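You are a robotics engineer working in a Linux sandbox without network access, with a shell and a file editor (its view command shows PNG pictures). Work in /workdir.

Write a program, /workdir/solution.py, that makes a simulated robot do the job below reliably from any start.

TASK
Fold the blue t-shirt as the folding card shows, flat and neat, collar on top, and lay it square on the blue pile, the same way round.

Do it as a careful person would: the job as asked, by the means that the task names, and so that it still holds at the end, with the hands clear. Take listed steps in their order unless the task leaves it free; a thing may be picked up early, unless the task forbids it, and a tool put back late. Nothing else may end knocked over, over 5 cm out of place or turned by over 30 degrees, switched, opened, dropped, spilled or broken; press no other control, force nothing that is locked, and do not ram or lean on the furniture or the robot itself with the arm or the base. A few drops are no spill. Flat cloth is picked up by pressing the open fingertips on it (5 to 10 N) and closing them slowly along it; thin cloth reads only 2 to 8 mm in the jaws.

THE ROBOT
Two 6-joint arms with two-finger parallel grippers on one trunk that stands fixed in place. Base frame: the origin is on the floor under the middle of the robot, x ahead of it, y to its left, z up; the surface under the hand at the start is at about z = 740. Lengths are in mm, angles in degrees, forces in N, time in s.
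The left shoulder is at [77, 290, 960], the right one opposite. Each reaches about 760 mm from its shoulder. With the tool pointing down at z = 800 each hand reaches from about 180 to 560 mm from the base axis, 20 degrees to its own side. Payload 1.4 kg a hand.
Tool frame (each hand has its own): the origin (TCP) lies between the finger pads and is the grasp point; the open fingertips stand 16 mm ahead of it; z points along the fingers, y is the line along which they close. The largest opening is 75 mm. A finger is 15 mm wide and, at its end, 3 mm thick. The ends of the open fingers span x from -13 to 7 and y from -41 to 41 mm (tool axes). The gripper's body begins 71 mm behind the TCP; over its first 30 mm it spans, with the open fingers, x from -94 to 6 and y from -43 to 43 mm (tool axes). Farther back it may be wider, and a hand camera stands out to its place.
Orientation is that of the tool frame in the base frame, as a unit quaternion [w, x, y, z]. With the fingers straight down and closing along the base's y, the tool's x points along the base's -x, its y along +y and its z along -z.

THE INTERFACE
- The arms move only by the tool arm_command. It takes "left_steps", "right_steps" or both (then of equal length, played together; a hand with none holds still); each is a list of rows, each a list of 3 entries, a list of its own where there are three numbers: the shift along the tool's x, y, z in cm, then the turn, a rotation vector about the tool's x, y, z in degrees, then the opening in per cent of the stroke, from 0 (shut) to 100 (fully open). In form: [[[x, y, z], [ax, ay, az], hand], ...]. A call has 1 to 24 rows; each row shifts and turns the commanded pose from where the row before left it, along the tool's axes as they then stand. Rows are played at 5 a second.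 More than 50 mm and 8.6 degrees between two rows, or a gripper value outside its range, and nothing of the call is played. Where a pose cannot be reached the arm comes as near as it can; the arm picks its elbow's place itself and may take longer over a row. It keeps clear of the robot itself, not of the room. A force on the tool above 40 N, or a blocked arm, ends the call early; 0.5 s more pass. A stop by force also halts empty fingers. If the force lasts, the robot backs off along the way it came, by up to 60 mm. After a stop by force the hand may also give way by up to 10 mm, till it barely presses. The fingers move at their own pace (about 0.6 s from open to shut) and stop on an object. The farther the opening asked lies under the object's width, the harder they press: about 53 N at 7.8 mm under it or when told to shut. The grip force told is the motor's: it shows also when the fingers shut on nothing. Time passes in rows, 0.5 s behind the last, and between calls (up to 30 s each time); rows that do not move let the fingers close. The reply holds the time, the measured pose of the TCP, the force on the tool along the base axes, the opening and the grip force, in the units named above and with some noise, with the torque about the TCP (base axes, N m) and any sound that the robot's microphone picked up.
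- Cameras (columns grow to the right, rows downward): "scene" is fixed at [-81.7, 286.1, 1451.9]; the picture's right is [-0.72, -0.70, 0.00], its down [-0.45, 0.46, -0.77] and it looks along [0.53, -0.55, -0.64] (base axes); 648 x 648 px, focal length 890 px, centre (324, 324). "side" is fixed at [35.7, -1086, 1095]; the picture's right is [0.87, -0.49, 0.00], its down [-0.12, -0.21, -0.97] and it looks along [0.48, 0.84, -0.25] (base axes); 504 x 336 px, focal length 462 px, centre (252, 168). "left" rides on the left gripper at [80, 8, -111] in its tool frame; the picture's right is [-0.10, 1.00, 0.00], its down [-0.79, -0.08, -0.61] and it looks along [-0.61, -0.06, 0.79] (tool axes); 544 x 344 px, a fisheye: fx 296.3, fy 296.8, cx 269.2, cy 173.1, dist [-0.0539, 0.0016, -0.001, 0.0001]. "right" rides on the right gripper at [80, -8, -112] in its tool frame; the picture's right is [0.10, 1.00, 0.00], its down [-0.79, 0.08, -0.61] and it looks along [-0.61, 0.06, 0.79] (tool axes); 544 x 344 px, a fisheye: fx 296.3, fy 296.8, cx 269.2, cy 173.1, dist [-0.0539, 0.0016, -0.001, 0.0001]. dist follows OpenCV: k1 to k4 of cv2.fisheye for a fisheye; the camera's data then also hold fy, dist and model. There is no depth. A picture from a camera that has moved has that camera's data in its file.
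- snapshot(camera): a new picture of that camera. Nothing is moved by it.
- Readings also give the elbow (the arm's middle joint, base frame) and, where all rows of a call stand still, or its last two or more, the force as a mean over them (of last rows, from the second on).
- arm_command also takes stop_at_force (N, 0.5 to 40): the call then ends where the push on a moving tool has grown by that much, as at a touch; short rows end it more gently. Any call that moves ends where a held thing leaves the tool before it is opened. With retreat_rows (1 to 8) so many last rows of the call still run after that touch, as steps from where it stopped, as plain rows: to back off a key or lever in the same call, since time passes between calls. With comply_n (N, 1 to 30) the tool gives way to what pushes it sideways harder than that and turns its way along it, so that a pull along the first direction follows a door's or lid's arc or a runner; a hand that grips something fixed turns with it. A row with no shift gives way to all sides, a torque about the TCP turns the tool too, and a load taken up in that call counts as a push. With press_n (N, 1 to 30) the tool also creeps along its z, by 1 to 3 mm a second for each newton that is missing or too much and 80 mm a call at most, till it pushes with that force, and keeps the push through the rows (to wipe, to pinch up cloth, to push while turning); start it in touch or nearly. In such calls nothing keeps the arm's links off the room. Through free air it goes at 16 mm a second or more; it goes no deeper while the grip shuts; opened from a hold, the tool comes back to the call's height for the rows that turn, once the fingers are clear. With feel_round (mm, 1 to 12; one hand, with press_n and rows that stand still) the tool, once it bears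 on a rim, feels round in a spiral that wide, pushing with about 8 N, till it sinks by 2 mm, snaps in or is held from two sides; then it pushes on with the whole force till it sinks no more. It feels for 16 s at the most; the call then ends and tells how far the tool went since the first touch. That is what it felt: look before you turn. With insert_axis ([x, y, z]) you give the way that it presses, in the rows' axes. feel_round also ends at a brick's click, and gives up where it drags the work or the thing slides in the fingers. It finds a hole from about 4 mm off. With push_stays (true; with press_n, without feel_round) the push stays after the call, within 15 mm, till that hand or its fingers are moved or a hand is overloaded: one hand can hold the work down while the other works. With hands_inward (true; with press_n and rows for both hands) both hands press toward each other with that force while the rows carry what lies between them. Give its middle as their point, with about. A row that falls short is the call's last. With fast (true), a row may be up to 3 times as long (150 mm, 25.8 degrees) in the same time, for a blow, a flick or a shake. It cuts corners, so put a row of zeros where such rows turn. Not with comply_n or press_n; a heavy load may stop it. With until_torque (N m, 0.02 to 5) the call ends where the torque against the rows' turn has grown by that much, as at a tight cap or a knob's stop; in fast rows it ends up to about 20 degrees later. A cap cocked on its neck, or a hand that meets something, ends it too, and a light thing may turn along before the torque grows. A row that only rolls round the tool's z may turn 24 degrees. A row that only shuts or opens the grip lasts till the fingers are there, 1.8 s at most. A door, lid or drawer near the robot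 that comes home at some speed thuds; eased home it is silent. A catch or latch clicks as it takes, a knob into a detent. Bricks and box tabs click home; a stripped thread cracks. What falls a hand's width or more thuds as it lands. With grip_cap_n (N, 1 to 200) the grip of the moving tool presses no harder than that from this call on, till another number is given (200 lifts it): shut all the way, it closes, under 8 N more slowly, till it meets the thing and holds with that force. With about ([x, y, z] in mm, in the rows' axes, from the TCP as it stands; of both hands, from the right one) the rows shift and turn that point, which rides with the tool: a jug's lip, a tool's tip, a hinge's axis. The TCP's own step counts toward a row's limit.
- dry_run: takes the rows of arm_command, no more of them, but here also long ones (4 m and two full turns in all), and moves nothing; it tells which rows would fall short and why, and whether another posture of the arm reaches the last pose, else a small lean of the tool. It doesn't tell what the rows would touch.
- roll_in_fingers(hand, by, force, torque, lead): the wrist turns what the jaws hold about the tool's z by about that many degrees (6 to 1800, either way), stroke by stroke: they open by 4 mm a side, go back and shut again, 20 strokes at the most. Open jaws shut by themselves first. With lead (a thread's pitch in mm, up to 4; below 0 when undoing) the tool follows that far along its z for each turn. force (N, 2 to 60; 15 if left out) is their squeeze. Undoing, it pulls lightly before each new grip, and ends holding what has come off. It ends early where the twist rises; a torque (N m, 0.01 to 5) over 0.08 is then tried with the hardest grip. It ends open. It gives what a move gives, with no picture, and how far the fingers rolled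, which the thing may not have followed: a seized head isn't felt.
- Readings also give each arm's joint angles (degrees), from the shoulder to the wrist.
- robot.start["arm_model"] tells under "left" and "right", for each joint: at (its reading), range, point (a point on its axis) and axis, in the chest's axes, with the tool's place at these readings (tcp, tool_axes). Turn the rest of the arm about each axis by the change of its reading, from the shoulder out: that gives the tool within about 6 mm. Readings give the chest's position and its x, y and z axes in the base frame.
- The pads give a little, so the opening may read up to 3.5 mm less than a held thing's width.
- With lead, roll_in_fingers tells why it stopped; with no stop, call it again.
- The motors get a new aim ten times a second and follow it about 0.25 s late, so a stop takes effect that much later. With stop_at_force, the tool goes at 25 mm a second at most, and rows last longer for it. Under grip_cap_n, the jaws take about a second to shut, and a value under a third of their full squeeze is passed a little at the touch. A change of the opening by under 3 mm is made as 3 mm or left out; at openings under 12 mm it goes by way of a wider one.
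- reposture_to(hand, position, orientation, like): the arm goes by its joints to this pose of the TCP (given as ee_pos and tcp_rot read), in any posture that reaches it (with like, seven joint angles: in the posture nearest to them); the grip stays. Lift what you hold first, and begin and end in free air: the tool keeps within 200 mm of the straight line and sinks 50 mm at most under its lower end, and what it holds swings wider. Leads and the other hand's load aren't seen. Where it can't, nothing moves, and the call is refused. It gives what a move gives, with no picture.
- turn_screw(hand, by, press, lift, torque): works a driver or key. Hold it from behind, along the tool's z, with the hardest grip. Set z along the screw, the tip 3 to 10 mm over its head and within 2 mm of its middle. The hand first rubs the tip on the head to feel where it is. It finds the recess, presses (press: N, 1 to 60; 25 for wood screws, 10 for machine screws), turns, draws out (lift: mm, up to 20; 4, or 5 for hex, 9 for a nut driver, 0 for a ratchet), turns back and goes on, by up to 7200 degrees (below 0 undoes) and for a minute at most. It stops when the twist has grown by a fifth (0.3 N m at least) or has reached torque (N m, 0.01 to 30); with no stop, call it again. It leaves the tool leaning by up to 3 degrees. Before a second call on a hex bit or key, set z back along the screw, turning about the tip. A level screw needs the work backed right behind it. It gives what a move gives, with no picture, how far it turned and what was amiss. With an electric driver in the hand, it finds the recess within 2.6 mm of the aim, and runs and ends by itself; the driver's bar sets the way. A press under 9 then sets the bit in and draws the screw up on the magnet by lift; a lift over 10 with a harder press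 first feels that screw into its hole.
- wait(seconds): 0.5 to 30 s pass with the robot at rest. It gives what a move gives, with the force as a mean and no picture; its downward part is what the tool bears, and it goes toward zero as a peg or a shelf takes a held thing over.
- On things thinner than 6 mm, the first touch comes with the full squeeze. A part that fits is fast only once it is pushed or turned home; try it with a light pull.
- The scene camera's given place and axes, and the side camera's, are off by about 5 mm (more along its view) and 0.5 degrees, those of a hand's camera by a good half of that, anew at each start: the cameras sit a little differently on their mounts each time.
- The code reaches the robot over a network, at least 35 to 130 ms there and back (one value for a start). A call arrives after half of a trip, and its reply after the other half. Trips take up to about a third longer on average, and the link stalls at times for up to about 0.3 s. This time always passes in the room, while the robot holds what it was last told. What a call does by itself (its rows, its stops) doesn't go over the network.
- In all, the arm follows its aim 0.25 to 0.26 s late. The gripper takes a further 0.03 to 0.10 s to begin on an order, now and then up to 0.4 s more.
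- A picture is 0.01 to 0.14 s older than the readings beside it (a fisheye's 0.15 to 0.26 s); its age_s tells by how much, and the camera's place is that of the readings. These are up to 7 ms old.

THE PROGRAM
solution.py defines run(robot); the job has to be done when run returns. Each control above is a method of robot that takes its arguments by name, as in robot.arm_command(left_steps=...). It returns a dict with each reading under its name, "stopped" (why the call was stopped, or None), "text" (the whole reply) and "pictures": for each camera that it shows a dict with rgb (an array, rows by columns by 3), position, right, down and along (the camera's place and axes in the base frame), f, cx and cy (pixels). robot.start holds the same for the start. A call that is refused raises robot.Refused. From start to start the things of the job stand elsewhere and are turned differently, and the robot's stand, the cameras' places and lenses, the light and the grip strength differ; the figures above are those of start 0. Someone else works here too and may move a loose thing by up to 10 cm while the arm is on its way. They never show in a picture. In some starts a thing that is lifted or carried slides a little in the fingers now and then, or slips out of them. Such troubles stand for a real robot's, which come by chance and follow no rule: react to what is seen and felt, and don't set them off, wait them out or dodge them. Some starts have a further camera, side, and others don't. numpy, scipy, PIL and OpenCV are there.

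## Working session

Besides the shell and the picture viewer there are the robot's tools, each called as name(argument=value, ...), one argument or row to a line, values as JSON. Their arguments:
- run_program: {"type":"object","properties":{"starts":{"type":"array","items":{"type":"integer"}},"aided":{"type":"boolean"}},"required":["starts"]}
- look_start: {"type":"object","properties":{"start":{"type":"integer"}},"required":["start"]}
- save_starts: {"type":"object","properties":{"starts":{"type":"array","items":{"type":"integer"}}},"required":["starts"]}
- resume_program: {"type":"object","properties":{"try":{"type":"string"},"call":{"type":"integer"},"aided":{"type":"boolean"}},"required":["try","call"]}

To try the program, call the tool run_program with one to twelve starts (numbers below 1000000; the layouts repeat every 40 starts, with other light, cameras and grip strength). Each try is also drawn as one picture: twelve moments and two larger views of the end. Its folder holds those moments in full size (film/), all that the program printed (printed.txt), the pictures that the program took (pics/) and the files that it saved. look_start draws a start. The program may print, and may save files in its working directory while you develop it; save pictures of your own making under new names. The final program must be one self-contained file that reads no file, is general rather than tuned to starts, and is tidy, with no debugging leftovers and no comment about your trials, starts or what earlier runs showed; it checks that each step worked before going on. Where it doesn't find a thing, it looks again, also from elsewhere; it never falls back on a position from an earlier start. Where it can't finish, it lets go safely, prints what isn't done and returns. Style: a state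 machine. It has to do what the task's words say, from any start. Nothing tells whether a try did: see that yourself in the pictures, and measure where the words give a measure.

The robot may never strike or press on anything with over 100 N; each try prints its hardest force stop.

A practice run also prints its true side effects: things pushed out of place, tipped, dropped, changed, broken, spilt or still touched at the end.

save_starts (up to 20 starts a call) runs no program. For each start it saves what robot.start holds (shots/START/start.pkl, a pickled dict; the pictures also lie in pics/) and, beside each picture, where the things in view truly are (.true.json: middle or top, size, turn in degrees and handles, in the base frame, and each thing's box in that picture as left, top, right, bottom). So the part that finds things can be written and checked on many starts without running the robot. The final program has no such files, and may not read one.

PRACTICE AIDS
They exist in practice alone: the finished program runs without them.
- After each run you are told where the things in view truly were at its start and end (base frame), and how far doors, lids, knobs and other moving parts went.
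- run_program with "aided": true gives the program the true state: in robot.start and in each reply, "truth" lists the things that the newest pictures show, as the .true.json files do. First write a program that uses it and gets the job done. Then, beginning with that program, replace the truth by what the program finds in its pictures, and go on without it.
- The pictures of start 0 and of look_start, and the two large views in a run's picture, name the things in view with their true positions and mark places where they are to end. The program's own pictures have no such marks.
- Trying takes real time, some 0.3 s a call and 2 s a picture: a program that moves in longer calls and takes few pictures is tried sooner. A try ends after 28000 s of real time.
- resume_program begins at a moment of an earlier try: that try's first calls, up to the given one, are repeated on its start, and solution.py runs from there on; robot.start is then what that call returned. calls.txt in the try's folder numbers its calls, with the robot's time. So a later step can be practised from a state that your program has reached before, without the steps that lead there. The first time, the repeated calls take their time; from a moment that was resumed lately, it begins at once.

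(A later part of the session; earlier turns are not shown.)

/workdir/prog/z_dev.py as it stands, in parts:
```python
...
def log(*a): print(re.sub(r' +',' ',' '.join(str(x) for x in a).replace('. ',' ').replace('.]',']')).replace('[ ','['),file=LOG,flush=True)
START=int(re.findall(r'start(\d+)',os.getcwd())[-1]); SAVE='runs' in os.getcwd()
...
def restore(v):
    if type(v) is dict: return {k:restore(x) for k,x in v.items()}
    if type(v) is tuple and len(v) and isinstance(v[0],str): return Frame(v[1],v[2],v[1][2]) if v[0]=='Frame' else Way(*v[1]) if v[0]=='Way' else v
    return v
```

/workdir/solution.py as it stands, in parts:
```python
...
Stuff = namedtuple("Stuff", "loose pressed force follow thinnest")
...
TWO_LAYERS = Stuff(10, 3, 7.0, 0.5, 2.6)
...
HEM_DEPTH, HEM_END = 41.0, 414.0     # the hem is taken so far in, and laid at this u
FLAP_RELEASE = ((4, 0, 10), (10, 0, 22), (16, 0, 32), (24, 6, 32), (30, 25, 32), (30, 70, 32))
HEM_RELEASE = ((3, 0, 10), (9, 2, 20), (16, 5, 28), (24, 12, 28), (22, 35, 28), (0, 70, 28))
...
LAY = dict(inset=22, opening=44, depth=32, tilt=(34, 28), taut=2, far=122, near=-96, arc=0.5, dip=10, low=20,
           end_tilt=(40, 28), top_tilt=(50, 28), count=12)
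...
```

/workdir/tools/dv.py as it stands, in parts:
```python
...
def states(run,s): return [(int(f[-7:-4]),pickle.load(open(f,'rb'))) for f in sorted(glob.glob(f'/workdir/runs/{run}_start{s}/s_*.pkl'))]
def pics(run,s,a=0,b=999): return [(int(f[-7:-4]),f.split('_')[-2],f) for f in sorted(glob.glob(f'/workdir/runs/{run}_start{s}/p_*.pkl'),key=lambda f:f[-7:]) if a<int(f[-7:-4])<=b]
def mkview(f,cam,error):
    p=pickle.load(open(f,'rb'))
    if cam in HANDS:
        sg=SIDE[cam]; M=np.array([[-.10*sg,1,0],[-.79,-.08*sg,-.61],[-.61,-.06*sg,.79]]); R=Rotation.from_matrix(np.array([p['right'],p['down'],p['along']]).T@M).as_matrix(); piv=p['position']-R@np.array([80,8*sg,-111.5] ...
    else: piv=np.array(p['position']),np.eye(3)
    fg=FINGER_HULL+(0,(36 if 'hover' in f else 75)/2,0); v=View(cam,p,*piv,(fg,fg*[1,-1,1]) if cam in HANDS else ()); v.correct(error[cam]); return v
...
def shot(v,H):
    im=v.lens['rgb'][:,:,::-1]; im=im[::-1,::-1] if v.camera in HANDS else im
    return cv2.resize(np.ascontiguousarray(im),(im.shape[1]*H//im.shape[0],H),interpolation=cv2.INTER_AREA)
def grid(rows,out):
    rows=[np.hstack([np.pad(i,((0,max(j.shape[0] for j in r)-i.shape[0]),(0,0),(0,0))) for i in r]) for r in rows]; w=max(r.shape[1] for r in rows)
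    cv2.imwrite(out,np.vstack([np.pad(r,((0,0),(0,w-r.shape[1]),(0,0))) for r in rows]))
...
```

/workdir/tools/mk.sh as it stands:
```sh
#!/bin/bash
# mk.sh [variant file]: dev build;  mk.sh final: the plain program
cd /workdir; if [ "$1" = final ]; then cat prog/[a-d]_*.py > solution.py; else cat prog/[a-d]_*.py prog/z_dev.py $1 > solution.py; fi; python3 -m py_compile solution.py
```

```bash
cd /workdir && cat prog/z_dev.py && cat tools/dv.py && cat tools/pv.py && ls runs | tail -30
```

```text
# ======================= development wrapper =======================
import os, sys, pickle, time, traceback
np.set_printoptions(precision=1, suppress=True, linewidth=220)
LOG=open('log.txt','a') if 'runs' in os.getcwd() else sys.stdout
def log(*a): print(re.sub(r' +',' ',' '.join(str(x) for x in a).replace('. ',' ').replace('.]',']')).replace('[ ','['),file=LOG,flush=True)
START=int(re.findall(r'start(\d+)',os.getcwd())[-1]); SAVE='runs' in os.getcwd()
class Spy:
    def __init__(s,robot): s.robot=robot; s.start=robot.start; s.Refused=robot.Refused; s.n=0; s.tag='first'; s.truth={}; s.see(robot.start); s.t0=time.time(); s.time=0
    def see(s,r):
        for t in r.get('truth') or []:
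            if 'neck' in t: s.truth['shirt']=t
            elif 'folded' in t['name']: s.truth[int(round((t['centre'][2]-750)/21))]=t
    def arm_command(s,**k):
        r=s.robot.arm_command(**k); s.n+=1; s.time=r['time_s']; return r
    def snapshot(s,camera,tag=None):
        r=s.robot.snapshot(camera=camera); s.n+=1; s.see(r)
        if SAVE: pickle.dump(dict(r['pictures'][camera],truth=dict(s.truth)),open('p_%s_%s_%03d.pkl'%(tag or s.tag,camera,s.n),'wb'))
        return r
def cloth_in(F,tag):
    t=SPY.truth.get('shirt')
    if not t: return
    f=lambda p:np.r_[F.local(np.array(p,float)),p[2]-F.origin[2]].round().astype(int).tolist()
    log('  T',tag,'own',[f(p) for p in t['own_corners']],'neck',f(t['neck']),'corners',[f(p)[:2] for p in t['corners']],'top',round(t['top_z']-F.origin[2]))
def true_pile():
    t=SPY.truth.get(2); return t and Frame(t['centre'],t['yaw']+90,802)
_play=Arms.play
def play(s,aims):
    who=[f.name for f in traceback.extract_stack()[:-1] if f.name not in('move','<lambda>','play')][-1]; hands=list(aims[0]); ok=_play(s,aims); r=s.reading
    o=' #%d %s t%.0f'%(SPY.n,who,r['time_s'])
    for h in hands:
        w=s.way[h]; f=s.felt(h); o+=' | %s %s A%s e%s r%s F%s g%.1f'%(h[0],w.tip.round(),np.round(w.angles),(f.tip-w.tip).round(),(f.angles-w.angles).round(),np.round(r[h+'_ft_force']),s.gap(h))
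    log(o,'' if ok else 'CUT'); return ok
Arms.play=play
_cmd=Spy.arm_command
def cmd(s,**k):
    r=_cmd(s,**k)
    for l in r['text'].split('\n'):
        if 'out of reach' in l or l.startswith('stopped'): log('  !',l[:200])
    return r
Spy.arm_command=cmd
_shift=Hands.edge_shift
def shift(s,hand,*a):
    tag=SPY.tag; SPY.tag='hover'; v=_shift(s,hand,*a); SPY.tag=tag; log('  shift',hand,v); return v
Hands.edge_shift=shift
_search=TopMap.search
def search(s,*a):
    f,sc=_search(s,*a); log('  search',f.origin[:2],round(f.angle),'%.2f'%sc); return f,sc
TopMap.search=search
def hanging(s):
    s.hang=getattr(s,'hang',0)+1; tag='hang' if s.hang%2 else 'lay'; SPY.snapshot('scene',tag); P=true_pile()
    if P: cloth_in(P,tag); log('  tips',[np.r_[P.local(s.arms.felt(h).tip),s.arms.felt(h).tip[2]-802].round() for h in HANDS])
Job.hanging=hanging
def report(job,name):
    if name=='survey': log('  errors',job.eyes.error,'edge',job.table_edge and (job.table_edge.origin[:2],job.table_edge.angle),'strain',job.shirt and round(job.strain(job.shirt)))
    if name in('survey','inspect_shirt') and job.shirt: log('  shirt',job.shirt.origin[:2],round(job.shirt.angle,1),job.folded,job.widths,getattr(job,'stray',None)); cloth_in(job.shirt,name)
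    if name=='inspect_bundle': log('  bundle',job.bundle.origin[:2],round(job.bundle.angle,1),job.size); cloth_in(job.bundle,name)
    P=true_pile()
    if name in('survey','find_pile') and job.pile: log('  pile',job.pile.origin[:2],round(job.pile.angle,1),'ERR',P and (P.local(job.pile.origin),round(job.pile.angle-P.angle,1)))
    if name=='inspect_pile' and P: cloth_in(P,'FINAL'); log('  piles',[(SPY.truth[k]['centre'],SPY.truth[k]['yaw']) for k in(2,1,0) if k in SPY.truth])
RESUME=None; STOP=None
def variant(): pass
def run(robot):
    global SPY
    SPY=Spy(robot); job=Job(SPY); name='survey'; variant()
    if RESUME:
        run_,call=RESUME[START]; d=pickle.load(open('/workdir/runs/%s_start%d/s_%03d.pkl'%(run_,START,call),'rb')); SPY.n=call; SPY.truth=d['truth']; name=d['name']
        for o,k in((job,'job'),(job.arms,'arms'),(job.eyes,'eyes')): o.__dict__.update(restore(d[k]))
    try:
        while name:
            if SAVE: pickle.dump(dict(name=name,truth=SPY.truth,job=store(job,'arms','eyes','hands'),arms=store(job.arms,'robot'),eyes=store(job.eyes,'robot','arms')),open('s_%03d.pkl'%SPY.n,'wb'))
            SPY.tag=name; log('==',name,'call',SPY.n,'t%.0f real%.0f'%(SPY.time,time.time()-SPY.t0)); nxt=getattr(job,name)(); report(job,name)
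            name=nxt and nxt.__name__
            if name==STOP: break
    except (GiveUp,robot.Refused) as reason: log('GIVEUP',reason); job.hands.let_go()
    except Exception: log('CRASH',traceback.format_exc())
    job.arms.travel({hand:job.arms.parked(hand) for hand in HANDS}); log('END t%.0f real%.0f'%(SPY.time,time.time()-SPY.t0),job.left_to_do)
    for c in('scene','side'):
        if c in robot.start['pictures']: SPY.snapshot(c,'end')
def store(o,*skip):
    f=lambda v:('Frame',v.origin,v.angle) if isinstance(v,Frame) else ('Way',tuple(v)) if isinstance(v,Way) else {k:f(x) for k,x in v.items()} if type(v) is dict else v
    return {k:f(v) for k,v in o.__dict__.items() if k not in skip}
def restore(v):
    if type(v) is dict: return {k:restore(x) for k,x in v.items()}
    if type(v) is tuple and len(v) and isinstance(v[0],str): return Frame(v[1],v[2],v[1][2]) if v[0]=='Frame' else Way(*v[1]) if v[0]=='Way' else v
    return v
# helpers to rebuild Views from a dev run
import sys,time; sys.path.insert(0,'/workdir/tools'); from common import *
exec(''.join(open(f'/workdir/prog/{n}.py').read() for n in('a_base','b_arms','c_eyes','d_job')))
_z=open('/workdir/prog/z_dev.py').read(); exec(_z[_z.index('def restore'):])
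def states(run,s): return [(int(f[-7:-4]),pickle.load(open(f,'rb'))) for f in sorted(glob.glob(f'/workdir/runs/{run}_start{s}/s_*.pkl'))]
def pics(run,s,a=0,b=999): return [(int(f[-7:-4]),f.split('_')[-2],f) for f in sorted(glob.glob(f'/workdir/runs/{run}_start{s}/p_*.pkl'),key=lambda f:f[-7:]) if a<int(f[-7:-4])<=b]
def mkview(f,cam,error):
    p=pickle.load(open(f,'rb'))
    if cam in HANDS:
        sg=SIDE[cam]; M=np.array([[-.10*sg,1,0],[-.79,-.08*sg,-.61],[-.61,-.06*sg,.79]]); R=Rotation.from_matrix(np.array([p['right'],p['down'],p['along']]).T@M).as_matrix(); piv=p['position']-R@np.array([80,8*sg,-111.5]),R
    else: piv=np.array(p['position']),np.eye(3)
    fg=FINGER_HULL+(0,(36 if 'hover' in f else 75)/2,0); v=View(cam,p,*piv,(fg,fg*[1,-1,1]) if cam in HANDS else ()); v.correct(error[cam]); return v
COL={'left':(0,0,255),'right':(0,200,0),'scene':(255,0,255)}
def plan(views,F,level,polys=(),R=(-40,490,-280,280),k=1.):
    im=np.full((int((R[1]-R[0])*k),int((R[3]-R[2])*k),3),255,np.uint8); px=lambda q:np.c_[(R[3]-q[:,1])*k,(R[1]-q[:,0])*k].round().astype(np.int32)
    for p in polys: cv2.polylines(im,[px(F.local(p))],1,(170,170,170))
    for v in views:
        for x,y in px(F.local(v.on_level(v.rim,level))):
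            if 0<=y<im.shape[0] and 0<=x<im.shape[1]: im[y,x]=COL[v.camera]
    t=views[0].lens['truth'].get('shirt')
    if t:
        for p in px(F.local(np.array(t['corners']+[t['neck']]))): cv2.drawMarker(im,tuple(map(int,p)),(0,0,0),cv2.MARKER_CROSS,7)
    return im
def shot(v,H):
    im=v.lens['rgb'][:,:,::-1]; im=im[::-1,::-1] if v.camera in HANDS else im
    return cv2.resize(np.ascontiguousarray(im),(im.shape[1]*H//im.shape[0],H),interpolation=cv2.INTER_AREA)
def grid(rows,out):
    rows=[np.hstack([np.pad(i,((0,max(j.shape[0] for j in r)-i.shape[0]),(0,0),(0,0))) for i in r]) for r in rows]; w=max(r.shape[1] for r in rows)
    cv2.imwrite(out,np.vstack([np.pad(r,((0,0),(0,w-r.shape[1]),(0,0))) for r in rows]))
def overlay(v,pts,H=344,gain=True):
    im=v.lens['rgb'][:,:,::-1].astype(np.float32); im=np.ascontiguousarray(np.clip(im*(min(2.5,200/np.percentile(im.max(2),85)) if gain else 1),0,255).astype(np.uint8))
    c=dict(v.lens,position=v.origin,right=v.axes[0],down=v.axes[1],along=v.axes[2])
    for u in proj(c,pts):
        if abs(u).max()<2000: cv2.circle(im,tuple(int(round(x)) for x in u),1,(0,255,255),-1)
    if len(v.rim):
        for u in proj(c,v.origin+v.rim@v.axes*100).round().astype(int):
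            if 0<=u[1]<im.shape[0] and 0<=u[0]<im.shape[1]: im[u[1],u[0]]=(0,0,255)
    im=im[::-1,::-1] if v.camera in HANDS else im
    return cv2.resize(np.ascontiguousarray(im),(im.shape[1]*H//im.shape[0],H),interpolation=cv2.INTER_AREA)
def dense(poly,z,step=10):
    return np.array([np.r_[mix(a,b,s),z] for a,b in zip(poly,np.roll(poly,-1,0)) for s in shares(int(norm(b-a)/step)+1)])
# pv.py out H run 'starts' tag[:k] ... : one row per tag; hand pictures are turned upright and cropped; scene pictures cropped round the pile (or CTR)
import sys; sys.path.insert(0,'/workdir/tools'); from common import *
out,H,run=sys.argv[1],int(sys.argv[2]),sys.argv[3]; rows=[]; crop=[float(x) for x in os.environ.get('CROP','.15,.85,.2,1').split(',')]
for group in sys.argv[4].split('/'):
  for tag in sys.argv[5:]:
    ims=[]; t,k=(tag.split(':')+['-1'])[:2]
    for s in group.split():
        fs=sorted(glob.glob(f'/workdir/runs/{run}_start{s}/p_{t}*.pkl'),key=lambda f:f[-7:]); W=int(H*544*(crop[1]-crop[0])/344/(crop[3]-crop[2]))
        if not -len(fs)<=int(k)<len(fs): ims.append(np.zeros((H,W,3),np.uint8)); continue
        c=pickle.load(open(fs[int(k)],'rb')); im=c['rgb'][:,:,::-1]; c={k:np.array(v) if isinstance(v,(list,tuple)) else v for k,v in c.items()}
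        if c.get('model')=='fisheye': im=im[::-1,::-1]; h,w=im.shape[:2]; im=im[int(crop[2]*h):int(crop[3]*h),int(crop[0]*w):int(crop[1]*w)]
        else:
            ctr=np.array(truth(int(s)%40)[1][0]['centre'])+[0,0,float(os.environ.get('DZ',70))]; u=proj(c,ctr); r=c['f']*float(os.environ.get('RAD',170))/np.linalg.norm(ctr-c['position'])
            im=cv2.getRectSubPix(np.ascontiguousarray(im),(int(2*r*W/H),int(2*r)),(float(u[0]),float(u[1])))
        im=cv2.resize(im,(W,H),interpolation=cv2.INTER_AREA if im.shape[0]>H else cv2.INTER_CUBIC).astype(np.float32); im=np.clip(im*min(2,215/np.percentile(im[...,0:3].max(2),85)),0,255).astype(np.uint8)
        cv2.putText(im,f'{s} {tag}',(3,13),0,.45,(0,255,255),1); ims.append(im)
    rows.append(np.hstack(ims))
w=max(r.shape[1] for r in rows); cv2.imwrite(out,np.vstack([np.pad(r,((0,0),(0,w-r.shape[1]),(0,0))) for r in rows]))
014_start17
014_start20
014_start23
014_start24
014_start25
014_start28
014_start29
014_start3
014_start34
014_start38
014_start7
015_start17
015_start20
015_start23
015_start24
015_start25
015_start28
015_start29
015_start31
015_start33
015_start35
015_start38
015_start7
016_start0
017_start24
017_start25
017_start3
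017_start32
017_start35
017_start7
```

```bash
cd /workdir && mkdir -p var && cat > var/v18.py <<'EOF'
PLAN={0:(1,65,-1),3:(1,50,1),7:(1,85,-1),17:(2,65,1),23:(2,50,-1),24:(2,65,-1),25:(0,65,1),28:(0,50,-1),29:(1,65,1),34:(2,85,1),38:(0,65,-1),4:(1,50,-1)}
def variant():
    global HEM_OPENING,HEM_DEPTH,HEM_HEIGHT,TWO_LAYERS,CREASE,HEM_RELEASE
    a,b,c=PLAN[START]; log('VARIANT',a,b,c)
    if a==1: HEM_OPENING,HEM_DEPTH,HEM_HEIGHT=34,22.,26; TWO_LAYERS=Stuff(10,3,7.,1.,2.2); HEM_RELEASE=FLAP_RELEASE
    if a==2: HEM_OPENING,HEM_DEPTH,HEM_HEIGHT=42,29.,26; TWO_LAYERS=Stuff(10,3,7.,1.,2.2); HEM_RELEASE=((4,0,10),(10,0,22),(17,0,34),(26,6,34),(32,25,34),(32,70,34))
    CREASE=((0.,float(b)),(400.,98.+(85-b)*.1))
    if c>0: LAY.update(end=1,opening=52,depth=40,far=-122,near=80,tilt=(30,30),top_tilt=(40,28),release=((3,0,0,12),(8,0,0,26),(14,2,3,40),(24,6,14,40),(30,10,80,40)))
EOF
tools/mk.sh var/v18.py
```

```text
(no output)
```

run_program(
  starts=[0,3,7,17,23,24,25,28,29,34,38,4],
  aided=true,
)

```text
start 0: the program ran to its end; ended at 222 s after 135 calls; force stops 0; side effects: none; picture: runs/018_start0/film.png
truly, at the start (base frame, mm): blue t-shirt middle [465.0, -4.0, 742.0], its own corners (two of the hem, then the upper outer ends) [[268.0, -211.0, 742.0], [207.0, 117.0, 742.0], [531.0, 265.0, 743.0], [625.0, -231.0, 743.0]], the middle of its top edge [664.0, 34.0, 742.0], 100% lying open; folded blue t-shirt middle [312.0, -438.0, 792.0], turned -84.0 degrees; folded blue t-shirt middle [324.0, -433.0, 771.0], turned -83.0 degrees; folded blue t-shirt middle [318.0, -431.0, 750.0], turned -85.0 degrees
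truly, at the end (base frame, mm): blue t-shirt middle [293.0, -457.0, 817.0], its own corners (two of the hem, then the upper outer ends) [[318.0, -430.0, 805.0], [340.0, -504.0, 809.0], [380.0, -455.0, 803.0], [390.0, -471.0, 813.0]], the middle of its top edge [428.0, -451.0, 803.0], 28% lying open; folded blue t-shirt middle [312.0, -438.0, 792.0], turned -84.0 degrees; folded blue t-shirt middle [324.0, -433.0, 771.0], turned -83.0 degrees; folded blue t-shirt middle [318.0, -431.0, 750.0], turned -85.0 degrees; folding card middle [608.0, -539.0, 873.0], turned -100.0 degrees; grey tote middle [596.0, 600.0, 777.0], turned 0.0 degrees

start 3: the program ran to its end; ended at 121 s after 70 calls; force stops 0; side effects: none; picture: runs/018_start3/film.png
truly, at the start (base frame, mm): blue t-shirt middle [425.0, 40.0, 742.0], its own corners (two of the hem, then the upper outer ends) [[196.0, -131.0, 742.0], [191.0, 202.0, 742.0], [534.0, 293.0, 742.0], [544.0, -210.0, 743.0]], the middle of its top edge [628.0, 43.0, 742.0], 100% lying open; folded blue t-shirt middle [378.0, -363.0, 792.0], turned -109.0 degrees; folded blue t-shirt middle [386.0, -370.0, 771.0], turned -107.0 degrees; folded blue t-shirt middle [382.0, -361.0, 750.0], turned -110.0 degrees
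truly, at the end (base frame, mm): blue t-shirt middle [453.0, 44.0, 747.0], its own corners (two of the hem, then the upper outer ends) [[227.0, 55.0, 755.0], [276.0, 173.0, 742.0], [596.0, 2.0, 757.0], [573.0, 78.0, 753.0]], the middle of its top edge [647.0, 36.0, 742.0], 51% lying open; folded blue t-shirt middle [378.0, -363.0, 792.0], turned -109.0 degrees; folded blue t-shirt middle [386.0, -370.0, 771.0], turned -107.0 degrees; folded blue t-shirt middle [382.0, -361.0, 750.0], turned -110.0 degrees; folding card middle [703.0, -444.0, 873.0], turned -84.0 degrees

start 7: the program ran to its end; ended at 231 s after 160 calls; force stops 0; side effects: none; picture: runs/018_start7/film.png
truly, at the start (base frame, mm): blue t-shirt middle [447.0, 48.0, 742.0], its own corners (two of the hem, then the upper outer ends) [[206.0, -104.0, 742.0], [226.0, 228.0, 742.0], [576.0, 294.0, 743.0], [547.0, -210.0, 743.0]], the middle of its top edge [650.0, 37.0, 742.0], 100% lying open; folded blue t-shirt middle [323.0, -371.0, 792.0], turned -87.0 degrees; folded blue t-shirt middle [336.0, -370.0, 771.0], turned -86.0 degrees; folded blue t-shirt middle [330.0, -367.0, 750.0], turned -89.0 degrees
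truly, at the end (base frame, mm): blue t-shirt middle [413.0, -18.0, 752.0], its own corners (two of the hem, then the upper outer ends) [[315.0, 29.0, 763.0], [316.0, -53.0, 747.0], [384.0, 30.0, 750.0], [381.0, -55.0, 751.0]], the middle of its top edge [300.0, -20.0, 742.0], 27% lying open; folded blue t-shirt middle [323.0, -371.0, 792.0], turned -87.0 degrees; folded blue t-shirt middle [336.0, -370.0, 771.0], turned -86.0 degrees; folded blue t-shirt middle [330.0, -367.0, 750.0], turned -89.0 degrees

start 17: the program ran to its end; ended at 189 s after 123 calls; force stops 0; side effects: none; picture: runs/018_start17/film.png
truly, at the start (base frame, mm): blue t-shirt middle [438.0, 39.0, 742.0], its own corners (two of the hem, then the upper outer ends) [[205.0, -126.0, 742.0], [208.0, 207.0, 742.0], [555.0, 290.0, 743.0], [550.0, -215.0, 743.0]], the middle of its top edge [641.0, 37.0, 742.0], 100% lying open; folded blue t-shirt middle [318.0, -428.0, 792.0], turned -90.0 degrees; folded blue t-shirt middle [331.0, -429.0, 771.0], turned -89.0 degrees; folded blue t-shirt middle [322.0, -426.0, 750.0], turned -92.0 degrees
truly, at the end (base frame, mm): blue t-shirt middle [333.0, -440.0, 821.0], its own corners (two of the hem, then the upper outer ends) [[435.0, -405.0, 838.0], [407.0, -445.0, 809.0], [355.0, -389.0, 811.0], [373.0, -474.0, 820.0]], the middle of its top edge [426.0, -433.0, 830.0], 23% lying open; folded blue t-shirt middle [318.0, -428.0, 792.0], turned -90.0 degrees; folded blue t-shirt middle [331.0, -429.0, 771.0], turned -89.0 degrees; folded blue t-shirt middle [322.0, -426.0, 750.0], turned -92.0 degrees; folding card middle [636.0, -526.0, 873.0], turned -73.0 degrees

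start 23: the program ran to its end; ended at 142 s after 83 calls; force stops 0; side effects: none; picture: runs/018_start23/film.png
truly, at the start (base frame, mm): blue t-shirt middle [435.0, 44.0, 742.0], its own corners (two of the hem, then the upper outer ends) [[188.0, -99.0, 742.0], [221.0, 233.0, 742.0], [574.0, 284.0, 743.0], [524.0, -218.0, 743.0]], the middle of its top edge [637.0, 24.0, 742.0], 100% lying open; folded blue t-shirt middle [300.0, -420.0, 792.0], turned -84.0 degrees; folded blue t-shirt middle [313.0, -416.0, 771.0], turned -83.0 degrees; folded blue t-shirt middle [306.0, -413.0, 750.0], turned -85.0 degrees
truly, at the end (base frame, mm): blue t-shirt middle [463.0, 43.0, 748.0], its own corners (two of the hem, then the upper outer ends) [[308.0, 78.0, 761.0], [309.0, 200.0, 744.0], [583.0, -36.0, 764.0], [583.0, 52.0, 759.0]], the middle of its top edge [650.0, 13.0, 742.0], 48% lying open; folded blue t-shirt middle [300.0, -420.0, 792.0], turned -84.0 degrees; folded blue t-shirt middle [313.0, -416.0, 771.0], turned -83.0 degrees; folded blue t-shirt middle [306.0, -413.0, 750.0], turned -85.0 degrees; folding card middle [630.0, -476.0, 873.0], turned -73.0 degrees

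start 24: the program ran to its end; ended at 180 s after 133 calls; force stops 4, the hardest at 41 N; side effects: none; picture: runs/018_start24/film.png
truly, at the start (base frame, mm): blue t-shirt middle [433.0, 17.0, 742.0], its own corners (two of the hem, then the upper outer ends) [[215.0, -166.0, 742.0], [190.0, 166.0, 742.0], [528.0, 278.0, 743.0], [567.0, -226.0, 743.0]], the middle of its top edge [635.0, 33.0, 742.0], 100% lying open; folded blue t-shirt middle [335.0, -365.0, 792.0], turned -71.0 degrees; folded blue t-shirt middle [346.0, -364.0, 771.0], turned -70.0 degrees; folded blue t-shirt middle [338.0, -359.0, 750.0], turned -72.0 degrees
truly, at the end (base frame, mm): blue t-shirt middle [443.0, 21.0, 748.0], its own corners (two of the hem, then the upper outer ends) [[219.0, -6.0, 747.0], [216.0, 44.0, 747.0], [570.0, -23.0, 752.0], [567.0, 70.0, 758.0]], the middle of its top edge [640.0, 31.0, 742.0], 49% lying open; folded blue t-shirt middle [335.0, -365.0, 792.0], turned -71.0 degrees; folded blue t-shirt middle [346.0, -364.0, 771.0], turned -70.0 degrees; folded blue t-shirt middle [338.0, -359.0, 750.0], turned -72.0 degrees; folding card middle [708.0, -466.0, 873.0], turned -94.0 degrees

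start 25: the program ran to its end; ended at 137 s after 82 calls; force stops 0; side effects: none; picture: runs/018_start25/film.png
truly, at the start (base frame, mm): blue t-shirt middle [444.0, 54.0, 742.0], its own corners (two of the hem, then the upper outer ends) [[211.0, -110.0, 742.0], [215.0, 223.0, 742.0], [559.0, 304.0, 741.0], [556.0, -200.0, 743.0]], the middle of its top edge [647.0, 52.0, 742.0], 100% lying open; folded blue t-shirt middle [330.0, -392.0, 792.0], turned -86.0 degrees; folded blue t-shirt middle [343.0, -389.0, 771.0], turned -85.0 degrees; folded blue t-shirt middle [337.0, -386.0, 750.0], turned -87.0 degrees
truly, at the end (base frame, mm): blue t-shirt middle [471.0, 55.0, 748.0], its own corners (two of the hem, then the upper outer ends) [[321.0, -51.0, 742.0], [244.0, 102.0, 747.0], [583.0, -7.0, 757.0], [594.0, 80.0, 757.0]], the middle of its top edge [660.0, 33.0, 742.0], 48% lying open; folded blue t-shirt middle [330.0, -392.0, 792.0], turned -86.0 degrees; folded blue t-shirt middle [343.0, -389.0, 771.0], turned -85.0 degrees; folded blue t-shirt middle [337.0, -386.0, 750.0], turned -87.0 degrees

start 28: the program ran to its end; ended at 125 s after 76 calls; force stops 0; side effects: none; picture: runs/018_start28/film.png
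truly, at the start (base frame, mm): blue t-shirt middle [426.0, 15.0, 742.0], its own corners (two of the hem, then the upper outer ends) [[203.0, -163.0, 742.0], [187.0, 170.0, 742.0], [528.0, 273.0, 743.0], [553.0, -231.0, 743.0]], the middle of its top edge [629.0, 25.0, 742.0], 100% lying open; folded blue t-shirt middle [316.0, -370.0, 792.0], turned -100.0 degrees; folded blue t-shirt middle [325.0, -380.0, 771.0], turned -98.0 degrees; folded blue t-shirt middle [320.0, -374.0, 750.0], turned -101.0 degrees
truly, at the end (base frame, mm): blue t-shirt middle [450.0, 9.0, 748.0], its own corners (two of the hem, then the upper outer ends) [[237.0, -26.0, 750.0], [277.0, 140.0, 744.0], [587.0, -60.0, 754.0], [581.0, 67.0, 749.0]], the middle of its top edge [641.0, 8.0, 742.0], 48% lying open; folded blue t-shirt middle [316.0, -370.0, 792.0], turned -100.0 degrees; folded blue t-shirt middle [325.0, -380.0, 771.0], turned -98.0 degrees; folded blue t-shirt middle [320.0, -374.0, 750.0], turned -101.0 degrees; folding card middle [611.0, -513.0, 873.0], turned -92.0 degrees

start 29: the program ran to its end; ended at 153 s after 104 calls; force stops 2, the hardest at 40 N; side effects: none; picture: runs/018_start29/film.png
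truly, at the start (base frame, mm): blue t-shirt middle [461.0, 54.0, 742.0], its own corners (two of the hem, then the upper outer ends) [[244.0, -130.0, 742.0], [217.0, 202.0, 742.0], [555.0, 315.0, 743.0], [596.0, -188.0, 743.0]], the middle of its top edge [663.0, 70.0, 742.0], 100% lying open; folded blue t-shirt middle [315.0, -375.0, 792.0], turned -92.0 degrees; folded blue t-shirt middle [325.0, -378.0, 771.0], turned -91.0 degrees; folded blue t-shirt middle [319.0, -374.0, 750.0], turned -94.0 degrees
truly, at the end (base frame, mm): blue t-shirt middle [478.0, 45.0, 748.0], its own corners (two of the hem, then the upper outer ends) [[262.0, -8.0, 746.0], [259.0, 80.0, 753.0], [605.0, -7.0, 757.0], [610.0, 93.0, 756.0]], the middle of its top edge [672.0, 60.0, 742.0], 46% lying open; folded blue t-shirt middle [315.0, -375.0, 792.0], turned -92.0 degrees; folded blue t-shirt middle [325.0, -378.0, 771.0], turned -91.0 degrees; folded blue t-shirt middle [319.0, -374.0, 750.0], turned -94.0 degrees; folding card middle [660.0, -468.0, 873.0], turned -79.0 degrees

start 34: the program ran to its end; ended at 227 s after 147 calls; force stops 0; side effects: none; picture: runs/018_start34/film.png
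truly, at the start (base frame, mm): blue t-shirt middle [436.0, 66.0, 742.0], its own corners (two of the hem, then the upper outer ends) [[203.0, -99.0, 742.0], [206.0, 234.0, 742.0], [553.0, 317.0, 743.0], [549.0, -188.0, 743.0]], the middle of its top edge [639.0, 64.0, 742.0], 100% lying open; folded blue t-shirt middle [301.0, -439.0, 792.0], turned -93.0 degrees; folded blue t-shirt middle [311.0, -443.0, 771.0], turned -92.0 degrees; folded blue t-shirt middle [305.0, -439.0, 750.0], turned -94.0 degrees
truly, at the end (base frame, mm): blue t-shirt middle [292.0, -422.0, 810.0], its own corners (two of the hem, then the upper outer ends) [[254.0, -264.0, 760.0], [285.0, -325.0, 770.0], [362.0, -459.0, 808.0], [353.0, -471.0, 814.0]], the middle of its top edge [404.0, -443.0, 812.0], 30% lying open; folded blue t-shirt middle [301.0, -439.0, 792.0], turned -93.0 degrees; folded blue t-shirt middle [311.0, -443.0, 771.0], turned -92.0 degrees; folded blue t-shirt middle [305.0, -439.0, 750.0], turned -94.0 degrees; folding card middle [652.0, -481.0, 873.0], turned -79.0 degrees

start 38: the program ran to its end; ended at 236 s after 157 calls; force stops 0; side effects: none; picture: runs/018_start38/film.png
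truly, at the start (base frame, mm): blue t-shirt middle [416.0, 92.0, 742.0], its own corners (two of the hem, then the upper outer ends) [[196.0, -90.0, 742.0], [174.0, 243.0, 742.0], [514.0, 352.0, 743.0], [548.0, -152.0, 743.0]], the middle of its top edge [618.0, 106.0, 742.0], 100% lying open; folded blue t-shirt middle [302.0, -366.0, 792.0], turned -83.0 degrees; folded blue t-shirt middle [314.0, -361.0, 771.0], turned -82.0 degrees; folded blue t-shirt middle [307.0, -358.0, 750.0], turned -85.0 degrees
truly, at the end (base frame, mm): blue t-shirt middle [405.0, -24.0, 752.0], its own corners (two of the hem, then the upper outer ends) [[304.0, 25.0, 761.0], [318.0, -67.0, 763.0], [366.0, 38.0, 750.0], [366.0, -65.0, 752.0]], the middle of its top edge [296.0, -17.0, 742.0], 26% lying open; folded blue t-shirt middle [302.0, -366.0, 792.0], turned -83.0 degrees; folded blue t-shirt middle [314.0, -361.0, 771.0], turned -82.0 degrees; folded blue t-shirt middle [307.0, -358.0, 750.0], turned -85.0 degrees; folding card middle [675.0, -441.0, 873.0], turned -92.0 degrees

start 4: the program ran to its end; ended at 190 s after 132 calls; force stops 5, the hardest at 55 N; side effects: none; picture: runs/018_start4/film.png
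truly, at the start (base frame, mm): blue t-shirt middle [440.0, 88.0, 742.0], its own corners (two of the hem, then the upper outer ends) [[255.0, -129.0, 742.0], [175.0, 194.0, 742.0], [491.0, 361.0, 743.0], [612.0, -129.0, 743.0]], the middle of its top edge [637.0, 137.0, 742.0], 100% lying open; folded blue t-shirt middle [352.0, -346.0, 792.0], turned -79.0 degrees; folded blue t-shirt middle [364.0, -340.0, 771.0], turned -78.0 degrees; folded blue t-shirt middle [357.0, -336.0, 750.0], turned -81.0 degrees
truly, at the end (base frame, mm): blue t-shirt middle [457.0, 86.0, 748.0], its own corners (two of the hem, then the upper outer ends) [[293.0, -60.0, 744.0], [261.0, 171.0, 746.0], [590.0, 69.0, 753.0], [597.0, 107.0, 756.0]], the middle of its top edge [641.0, 128.0, 742.0], 51% lying open; folded blue t-shirt middle [352.0, -346.0, 792.0], turned -79.0 degrees; folded blue t-shirt middle [364.0, -340.0, 771.0], turned -78.0 degrees; folded blue t-shirt middle [357.0, -336.0, 750.0], turned -81.0 degrees; folding card middle [624.0, -478.0, 873.0], turned -92.0 degrees
```

```bash
cd /workdir; for s in 0 3 7 17 23 24 25 28 29 34 38 4; do echo "--- $s $(grep VARIANT runs/018_start$s/log.txt) : $(grep '^==' runs/018_start$s/log.txt | awk '{print $2}' | sed 's/inspect_/i/;s/fold_//' | tr '\n' ' ') $(grep -E 'GIVEUP|CRASH' runs/018_start$s/log.txt)"; done; sed -n 1,75p runs/018_start3/log.txt | cut -c1-230
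```

```text
--- 0 VARIANT 1 65 -1 : survey draw_near side ishirt side ishirt side ishirt hem ishirt hem ishirt hem ibundle turn_bundle ibundle turn_bundle ibundle turn_bundle ibundle turn_bundle ibundle find_pile lay_on_pile ipile  
--- 3 VARIANT 1 50 1 : survey draw_near side ishirt side ishirt hem ishirt hem ishirt hem ishirt hem ishirt hem ishirt hem  GIVEUP could not fold the hem up
--- 7 VARIANT 1 85 -1 : survey draw_near side ishirt side ishirt side ishirt hem ishirt hem ibundle turn_bundle ibundle turn_bundle ibundle turn_bundle ibundle find_pile lay_on_pile ibundle find_pile lay_on_pile ibundle find_pile lay_on_pile ibundle find_pile lay_on_pile ibundle find_pile lay_on_pile ibundle find_pile lay_on_pile  GIVEUP could not pick up the folded shirt
--- 17 VARIANT 2 65 1 : survey draw_near side ishirt side ishirt hem ibundle turn_bundle ibundle turn_bundle ibundle turn_bundle ibundle find_pile lay_on_pile ibundle find_pile lay_on_pile ibundle find_pile lay_on_pile ipile  
--- 23 VARIANT 2 50 -1 : survey draw_near side ishirt side ishirt tuck_in ishirt hem ishirt hem ishirt hem ishirt hem ishirt hem ishirt hem  GIVEUP could not fold the hem up
--- 24 VARIANT 2 65 -1 : survey draw_near side ishirt side ishirt hem ishirt hem ishirt hem ishirt hem ishirt hem ishirt hem  GIVEUP could not fold the hem up
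--- 25 VARIANT 0 65 1 : survey draw_near side ishirt side ishirt hem ishirt hem ishirt hem ishirt hem ishirt hem ishirt hem  GIVEUP could not fold the hem up
--- 28 VARIANT 0 50 -1 : survey draw_near side ishirt side ishirt hem ishirt hem ishirt hem ishirt hem ishirt hem ishirt hem  GIVEUP could not fold the hem up
--- 29 VARIANT 1 65 1 : survey draw_near side ishirt side ishirt side ishirt side ishirt hem ishirt hem ishirt hem ishirt hem ishirt hem ishirt hem  GIVEUP could not fold the hem up
--- 34 VARIANT 2 85 1 : survey draw_near side ishirt side ishirt hem ishirt hem ibundle turn_bundle ibundle turn_bundle ibundle turn_bundle ibundle find_pile lay_on_pile ibundle find_pile lay_on_pile ibundle find_pile lay_on_pile ibundle find_pile lay_on_pile ipile  
--- 38 VARIANT 0 65 -1 : survey draw_near side ishirt side ishirt hem ishirt hem ishirt hem ibundle turn_bundle ibundle turn_bundle ibundle turn_bundle ibundle find_pile lay_on_pile ibundle find_pile lay_on_pile ibundle find_pile lay_on_pile ibundle find_pile lay_on_pile ibundle find_pile lay_on_pile ibundle find_pile lay_on_pile  GIVEUP could not pick up the folded shirt
--- 4 VARIANT 1 50 -1 : survey draw_near side ishirt side ishirt side ishirt side ishirt hem ishirt hem ishirt hem ishirt hem ishirt hem ishirt hem  GIVEUP could not fold the hem up
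VARIANT 1 50 1
== survey call 0 t0 real0
 #1 travel t1 | r [260 -135 969] A[0 0 0] e[-1 -1 0] r[0 -0 -0] F[3 2 2] g75.0 | l [260 135 969] A[0 0 0] e[-1 1 -0] r[-1 -0 -0] F[3 -2 1] g75.0 
 search [200 48] 0 0.89
 search [384 -364] -15 0.81
 errors {'left': array([-3 , 0.7, -1 , -1 , 7.4, -6.2]), 'right': array([-1 , 1 , -3 , 1.2, -3.4, -2.7]), 'scene': array([-0.1, 0 , 0.1, 0.1, -7 , -0.5])} edge (array([145.6, 2.5]), 1.0) strain -37
 shirt [193.6 36.1] 1.7 () {} None
 T survey own [[-2, -167, 3], [2, 166, 3], [348, 247, 3], [343, -256, 4]] neck [434, -6, 3] corners [[-2, -167], [343, -256], [348, 247], [2, 166]] top 10
 pile [382.2 -362.6] -18.9 ERR (array([3.8, 1.8]), 0.1)
== draw_near call 4 t1 real16
== fold_side call 4 t1 real16
 #5 travel t8 | r [537 -203 819] A[-13 6 0] e[-2 -2 -1] r[-2 1 -1] F[-8 -1 -0] g34.1 | l [300 330 910] A[0 0 0] e[-4 0 -6] r[-1 -1 -3] F[-3 -1 -1] g75.0 
 #6 pinch t10 | r [537 -203 762] A[-13 2 0] e[-4 -1 -4] r[-2 1 -1] F[-7 -1 0] g34.1 
 shift right -5.7298948091541195
 #8 pinch t11 | r [537 -208 741] A[-13 2 0] e[1 1 -0] r[-2 0 -1] F[-2 1 9] g34.1 
 #9 pinch t14 | r [541 -192 741] A[-13 3 0] e[-1 -6 -0] r[-4 -0 -2] F[-8 -3 7] g2.2 
 #10 lay_over t18 | r [569 92 749] A[15 33 17] e[2 -3 8] r[-4 0 0] F[-7 -4 2] g1.9 
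 #11 lay_over t20 | r [572 121 819] A[15 39 20] e[2 -1 -6] r[-3 -0 1] F[1 -0 -2] g32.2 
== inspect_shirt call 11 t20 real173
 #12 travel t23 | r [240 -93 939] A[0 0 0] e[1 0 2] r[-4 1 -1] F[3 2 2] g75.0 | l [240 177 939] A[0 0 0] e[-2 0 -1] r[-0 0 -3] F[-1 2 -2] g75.0 
 search [208 36] 5 0.68
 search [204 120] 5 0.75
 search [204 44] 2 0.89
 search [204 68] -1 0.65
 shirt [205.3 33.3] 2.3 (-1,) {1: array([92., 92]), -1: array([62.9, 83.5])} None
 T inspect_shirt own [[9, 15, 16], [0, 163, 3], [346, 244, 2], [358, 59, 12]] neck [430, -6, 3] corners [[2, -66], [420, -95], [346, 244], [0, 163]] top 26
== fold_side call 15 t23 real187
 #16 travel t28 | r [290 -310 910] A[0 0 0] e[-1 -0 -3] r[-4 0 -1] F[-2 -0 -0] g75.0 | l [531 295 819] A[17 1 0] e[3 4 -4] r[-2 2 -3] F[-6 0 -1] g34.1 
 #17 pinch t29 | l [531 295 762] A[17 0 0] e[-2 4 -3] r[-2 1 -2] F[-0 1 1] g34.1 
 shift left -2.5753720622321836
 #19 pinch t31 | l [531 298 741] A[17 0 0] e[-2 0 -1] r[-2 0 -2] F[-5 -0 9] g34.1 
 #20 pinch t33 | l [536 282 741] A[17 0 0] e[-4 6 -1] r[0 -0 -2] F[-6 2 8] g1.9 
 #21 lay_over t37 | l [583 7 749] A[-10 26 -6] e[0 3 9] r[-2 1 -3] F[-5 3 3] g1.9 
 #22 lay_over t39 | l [588 -23 819] A[-10 32 -8] e[3 -2 3] r[-3 2 -2] F[5 -4 -0] g32.2 
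== inspect_shirt call 22 t39 real338
 #23 travel t42 | r [240 -94 939] A[0 0 0] e[-3 0 -1] r[-3 0 -1] F[-3 -3 -2] g75.0 | l [240 176 939] A[0 0 0] e[3 -2 3] r[-0 2 -4] F[2 -1 1] g75.0 
 search [216 32] 2 0.46
 search [232 140] -13 0.60
 search [212 44] -1 0.61
 search [216 72] -4 0.86
 shirt [214.9 60.9] -2.0 (1, -1) {1: array([74.9, 90.8]), -1: array([85.6, 90.4])} None
 T inspect_shirt own [[12, -5, 16], [57, 114, 3], [383, -46, 18], [357, 29, 14]] neck [433, -10, 3] corners [[429, -100], [418, 91], [57, 114], [5, -89]] top 30
== fold_hem call 26 t42 real353
 #27 travel t50 | r [216 -8 819] A[92 28 0] e[-0 -3 -2] r[-4 -0 0] F[-1 1 2] g34.1 | l [221 119 819] A[-92 30 0] e[-2 3 -2] r[-1 -1 -2] F[-1 -0 2] g34.1 
 #28 pinch t51 | r [216 -8 769] A[91 29 4] e[-2 -3 -2] r[-4 -0 1] F[-1 0 1] g34.1 | l [221 119 769] A[-92 30 -2] e[-5 3 -2] r[-2 0 -3] F[-0 -1 2] g34.1 
 shift left None
 #30 let_go t53 | r [216 -8 839] A[91 29 4] e[11 14 9] r[-4 3 -1] F[-0 0 -1] g36.9 | l [221 119 839] A[-92 30 -2] e[13 -8 6] r[-2 2 0] F[-1 -2 -2] g36.9 
== inspect_shirt call 30 t53 real391
 #31 travel t56 | r [240 -81 939] A[0 0 0] e[-1 -2 -2] r[-3 1 -2] F[-2 -2 -2] g75.0 | l [240 189 939] A[0 0 0] e[-2 -1 -3] r[-1 -0 -3] F[-2 1 -1] g75.0 
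 search [220 76] -5 0.46
 search [224 88] -5 0.60
 search [220 68] -5 0.61
 search [220 64] -2 0.87
 shirt [217.7 51.3] -1.1 (1, -1) {1: array([80.9, 90.4]), -1: array([75.5, 87.5])} None
 T inspect_shirt own [[9, 4, 16], [56, 123, 3], [379, -42, 18], [355, 33, 14]] neck [430, -7, 3] corners [[424, -97], [417, 93], [56, 123], [1, -79]] top 30
== fold_hem call 34 t56 real403
 #35 travel t63 | r [221 -10 819] A[89 30 0] e[-1 -5 -3] r[-4 -0 1] F[-1 0 2] g34.1 | l [223 118 819] A[-91 30 0] e[-2 4 -2] r[-1 -0 -2] F[-0 -0 2] g34.1 
 #36 pinch t64 | r [221 -10 769] A[91 32 2] e[-1 -3 -4] r[-3 -0 1] F[-0 1 1] g34.1 | l [223 118 769] A[-91 30 0] e[-5 3 -2] r[-3 0 -2] F[-0 -2 1] g34.1 
 shift left None
 #38 let_go t66 | r [221 -10 839] A[91 32 2] e[11 14 9] r[-2 4 -2] F[-1 1 -1] g36.9 | l [223 118 839] A[-91 30 0] e[13 -7 4] r[-3 2 1] F[-1 0 -2] g36.9 
== inspect_shirt call 38 t66 real440
 #39 travel t70 | r [240 -87 939] A[0 0 0] e[0 -1 -2] r[-3 1 -2] F[-3 -2 -1] g75.0 | l [240 183 939] A[0 0 0] e[-0 0 -3] r[-1 1 -3] F[-2 1 -2] g75.0 
 search [216 36] 2 0.47
 search [220 88] -4 0.61
 search [216 28] 2 0.62
 search [216 60] -1 0.87
 shirt [216.8 50.5] -0.9 (1, -1) {1: array([78 , 88.4]), -1: array([74.7, 87.2])} None
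 T inspect_shirt own [[10, 5, 16], [57, 123, 3], [380, -43, 18], [356, 33, 14]] neck [430, -8, 3] corners [[425, -98], [418, 93], [57, 123], [1, -79]] top 30
== fold_hem call 42 t70 real452
 #43 travel t77 | r [220 -12 819] A[89 30 0] e[-1 -5 -3] r[-4 -1 1] F[-1 0 2] g34.1 | l [222 116 819] A[-91 30 0] e[-1 4 -1] r[-1 -0 -2] F[-1 -1 2] g34.1 
 #44 pinch t79 | r [220 -12 769] A[92 32 2] e[-1 -2 -2] r[-2 0 1] F[-1 0 1] g34.1 | l [222 116 769] A[-91 30 -2] e[-4 2 -1] r[-2 1 -3] F[0 -0 2] g34.1 
 shift left None
 #46 let_go t81 | r [220 -12 839] A[92 32 2] e[6 9 8] r[-2 3 -1] F[0 -1 -0] g36.9 | l [222 116 839] A[-91 30 -2] e[8 -6 5] r[-2 2 -1] F[-0 -0 -1] g36.9 
== inspect_shirt call 46 t81 real485
 #47 travel t84 | r [240 -88 939] A[0 0 0] e[1 -0 -2] r[-3 1 -1] F[-4 -3 -2] g75.0 | l [240 182 939] A[0 0 0] e[-1 0 -3] r[-1 1 -3] F[-4 1 -1] g75.0 
```

```bash
cd /workdir && for s in 0 3 7 17 23 24 25 28 29 34 38 4; do echo "--- $s $(grep VARIANT runs/018_start$s/log.txt)"; grep -E '^==|shift|pinch|!|CUT' runs/018_start$s/log.txt | awk '/^==/{printf "\n%s:", substr($2,1,12); next} /shift/{printf " %s=%s", substr($2,1,1), substr($3,1,5); next} /!/{printf " STOP"; next} /pinch/{n=0; s=""; for(i=1;i<=NF;i++) if($i ~ /^g[0-9]/){v=substr($i,2)+0; if(v<20) s=s" g"v}; printf "%s", s}' | grep -vE '^(inspect|survey|draw|turn|find|$)' | tr '\n' ';' ; echo; done
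```

```text
--- 0 VARIANT 1 65 -1
fold_side: r=-2.96 g2.1;fold_side: l=-2.33 g1 STOP;fold_side: l=-0.71 g1.6;fold_hem: l=-3.17 r=-1.30 g1 g0;fold_hem: l=-5.68 r=-0.33 g1.8 g0;fold_hem: l=-6.67 r=-1.63 g1.6 g1.8;lay_on_pile: l=22.77 r=17.74 g8.6 g8.6 STOP STOP STOP STOP STOP STOP;
--- 3 VARIANT 1 50 1
fold_side: r=-5.72 g2.2;fold_side: l=-2.57 g1.9;fold_hem: l=None;fold_hem: l=None;fold_hem: l=None;fold_hem: l=None;fold_hem: l=None;fold_hem:;
--- 7 VARIANT 1 85 -1
fold_side: r=-0.82 g0;fold_side: r=2.881 g1.9;fold_side: l=2.404 g1.6;fold_hem: l=0.728 r=-5.88 g2.1 g5;fold_hem: l=-2.57 r=-9.65 g4.6 g2.2;lay_on_pile: l=6.968 r=10.36 g7.6 g1.8;lay_on_pile: l=None;lay_on_pile: l=None;lay_on_pile: l=None;lay_on_pile: l=None;lay_on_pile:;
--- 17 VARIANT 2 65 1
fold_side: r=-1.74 g2.5;fold_side: l=-4.89 g2.8;fold_hem: l=-3.67 r=-3.09 g4.1 g3.9;lay_on_pile: l=4.729 r=-3.40 g1.8 g2.1;lay_on_pile: l=5.633 r=8.204 g4.8 g2.5;lay_on_pile: l=5.191 r=7.893 g3.2 g2.5 STOP STOP STOP STOP STOP;
--- 23 VARIANT 2 50 -1
fold_side: r=-3.80 g2;fold_side: l=-3.34 g3.2;tuck_in: g1.7;fold_hem: l=24.54 r=0.162 g1.7 g2;fold_hem: l=None;fold_hem: l=None;fold_hem: l=None;fold_hem: l=None;fold_hem:;
--- 24 VARIANT 2 65 -1
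fold_side: r=-0.57 g2.7;fold_side: l=2.713 g1.4;fold_hem: STOP STOP STOP STOP l=-5.44 r=8.366 STOP STOP STOP STOP STOP STOP STOP STOP STOP STOP STOP STOP STOP STOP STOP STOP STOP STOP g13.7 g13.7 STOP STOP STOP STOP;fold_hem: STOP STOP STOP STOP l=-6.41 r=3.905 STOP STOP STOP STOP STOP STOP STOP STOP STOP STOP STOP STOP STOP STOP STOP STOP STOP STOP g7.9 g0 STOP;fold_hem: STOP STOP STOP STOP l=-2.42 r=5.365 STOP STOP STOP STOP STOP STOP STOP STOP STOP STOP STOP STOP STOP g0 g0;fold_hem: STOP STOP STOP STOP l=-4.44 r=3.975 STOP STOP STOP STOP STOP STOP STOP STOP STOP STOP STOP STOP STOP STOP STOP STOP STOP STOP STOP STOP g0 g0;fold_hem: STOP STOP STOP STOP l=-4.47 r=3.241 STOP STOP STOP STOP STOP STOP STOP STOP STOP STOP STOP STOP STOP STOP STOP STOP STOP STOP STOP g0 g0 STOP STOP STOP STOP;fold_hem:;
--- 25 VARIANT 0 65 1
fold_side: r=-2.58 g2;fold_side: l=0.551 g1.7;fold_hem: l=1.702 r=23.39 g6.1 g1.4;fold_hem: l=None;fold_hem: l=-0.68 r=3.921 g3.8 g0;fold_hem: l=-1.50 r=5.904 g2.3 g0;fold_hem: l=0.069 r=10.43 g1.6 g0;fold_hem:;
--- 28 VARIANT 0 50 -1
fold_side: r=-5.35 g2.3;fold_side: l=-11.4 g1.6;fold_hem: l=None;fold_hem: l=None;fold_hem: l=0.205 r=-2.49 g5.8 g0;fold_hem: l=None;fold_hem: l=-0.00 r=2.373 g3 g0;fold_hem:;
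--- 29 VARIANT 1 65 1
fold_side: r=1.402 g1.6;fold_side: l=-21.9 g0.4;fold_side: l=-15.5 g0;fold_side: l=-19.7 g1.6;fold_hem: l=7.482 r=6.997 STOP;fold_hem: l=3.237 r=3.885 g1.3 g0.6;fold_hem: l=3.840 r=3.654 g1.3 g0.3;fold_hem: l=5.639 r=2.439 STOP;fold_hem: l=6.019 r=3.338 g1.6 g0;fold_hem:;
--- 34 VARIANT 2 85 1
fold_side: r=-1.81 g2.2;fold_side: l=-1.45 g2;fold_hem: l=11.38 r=8.639 g2.2 g2.8;fold_hem: l=7.818 r=5.801 g2.9 g2.8;lay_on_pile: l=10.86 r=10.40 g3 g1.9;lay_on_pile: l=10.00 r=20.59 g3.5 g2.2;lay_on_pile: l=8.659 r=22.20 g6.7 g2.2;lay_on_pile: l=5.234 r=24.18 g7.3 g3.4;
--- 38 VARIANT 0 65 -1
fold_side: r=0.441 g3.9;fold_side: l=-8.55 g1.8;fold_hem: l=-7.92 r=-0.08 g4.8 g0;fold_hem: l=-4.47 r=-0.14 g4.2 g0.9;fold_hem: l=-4.39 r=-2.72 g3.3 g2.1;lay_on_pile: l=None;lay_on_pile: l=None;lay_on_pile: l=None;lay_on_pile: l=None;lay_on_pile: l=None;lay_on_pile:;
--- 4 VARIANT 1 50 -1
fold_side: r=5.702 g0;fold_side: r=4.905 g1.2;fold_side: l=-11.7 g0;fold_side: l=-6.90 g1.4;fold_hem: l=-2.40 r=1.374 STOP STOP STOP STOP STOP STOP STOP STOP;fold_hem: l=-1.69 r=0.985 STOP STOP STOP STOP STOP;fold_hem: l=-1.78 r=-0.73 STOP STOP STOP STOP g17.2 g10.8 STOP STOP STOP STOP;fold_hem: l=14.08 r=-2.67 STOP STOP;fold_hem: l=17.13 r=-1.58 STOP STOP STOP STOP STOP g11.7 g11.3 STOP STOP STOP STOP;fold_hem: STOP STOP STOP STOP STOP;
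```

```bash
cd /workdir && cat > tools/t18.py <<'EOF'
# first picture pair after both sides are in
import sys; sys.path.insert(0,'/workdir/tools'); from dv import *
run=sys.argv[1]; rows=[]; ims=[]
for s in sys.argv[3:]:
    st=states(run,s); k=[i for i,(n,d) in enumerate(st) if d['name']=='fold_hem'][0]
    n0,n1=st[k-1][0],st[k][0]; err=restore(st[k][1]['eyes'])['error']
    vs=[mkview(f,c,err) for n,c,f in pics(run,s,n0,n1)]
    im=shot(vs[0],344)[40:,90:450].astype(np.float32); im=np.clip(im*min(2.5,200/np.percentile(im.max(2),85)),0,255).astype(np.uint8)
    cv2.putText(im,s+' '+open(f'runs/{run}_start{s}/log.txt').readline().strip()[8:],(3,15),0,.5,(0,255,255),1); ims.append(im)
grid([ims[i:i+4] for i in range(0,len(ims),4)],sys.argv[2])
EOF
python3 tools/t18.py 018 v/a.png 7 34 0 17 24 25 29 38 3 23 28 4
```

```text
(no output)
```

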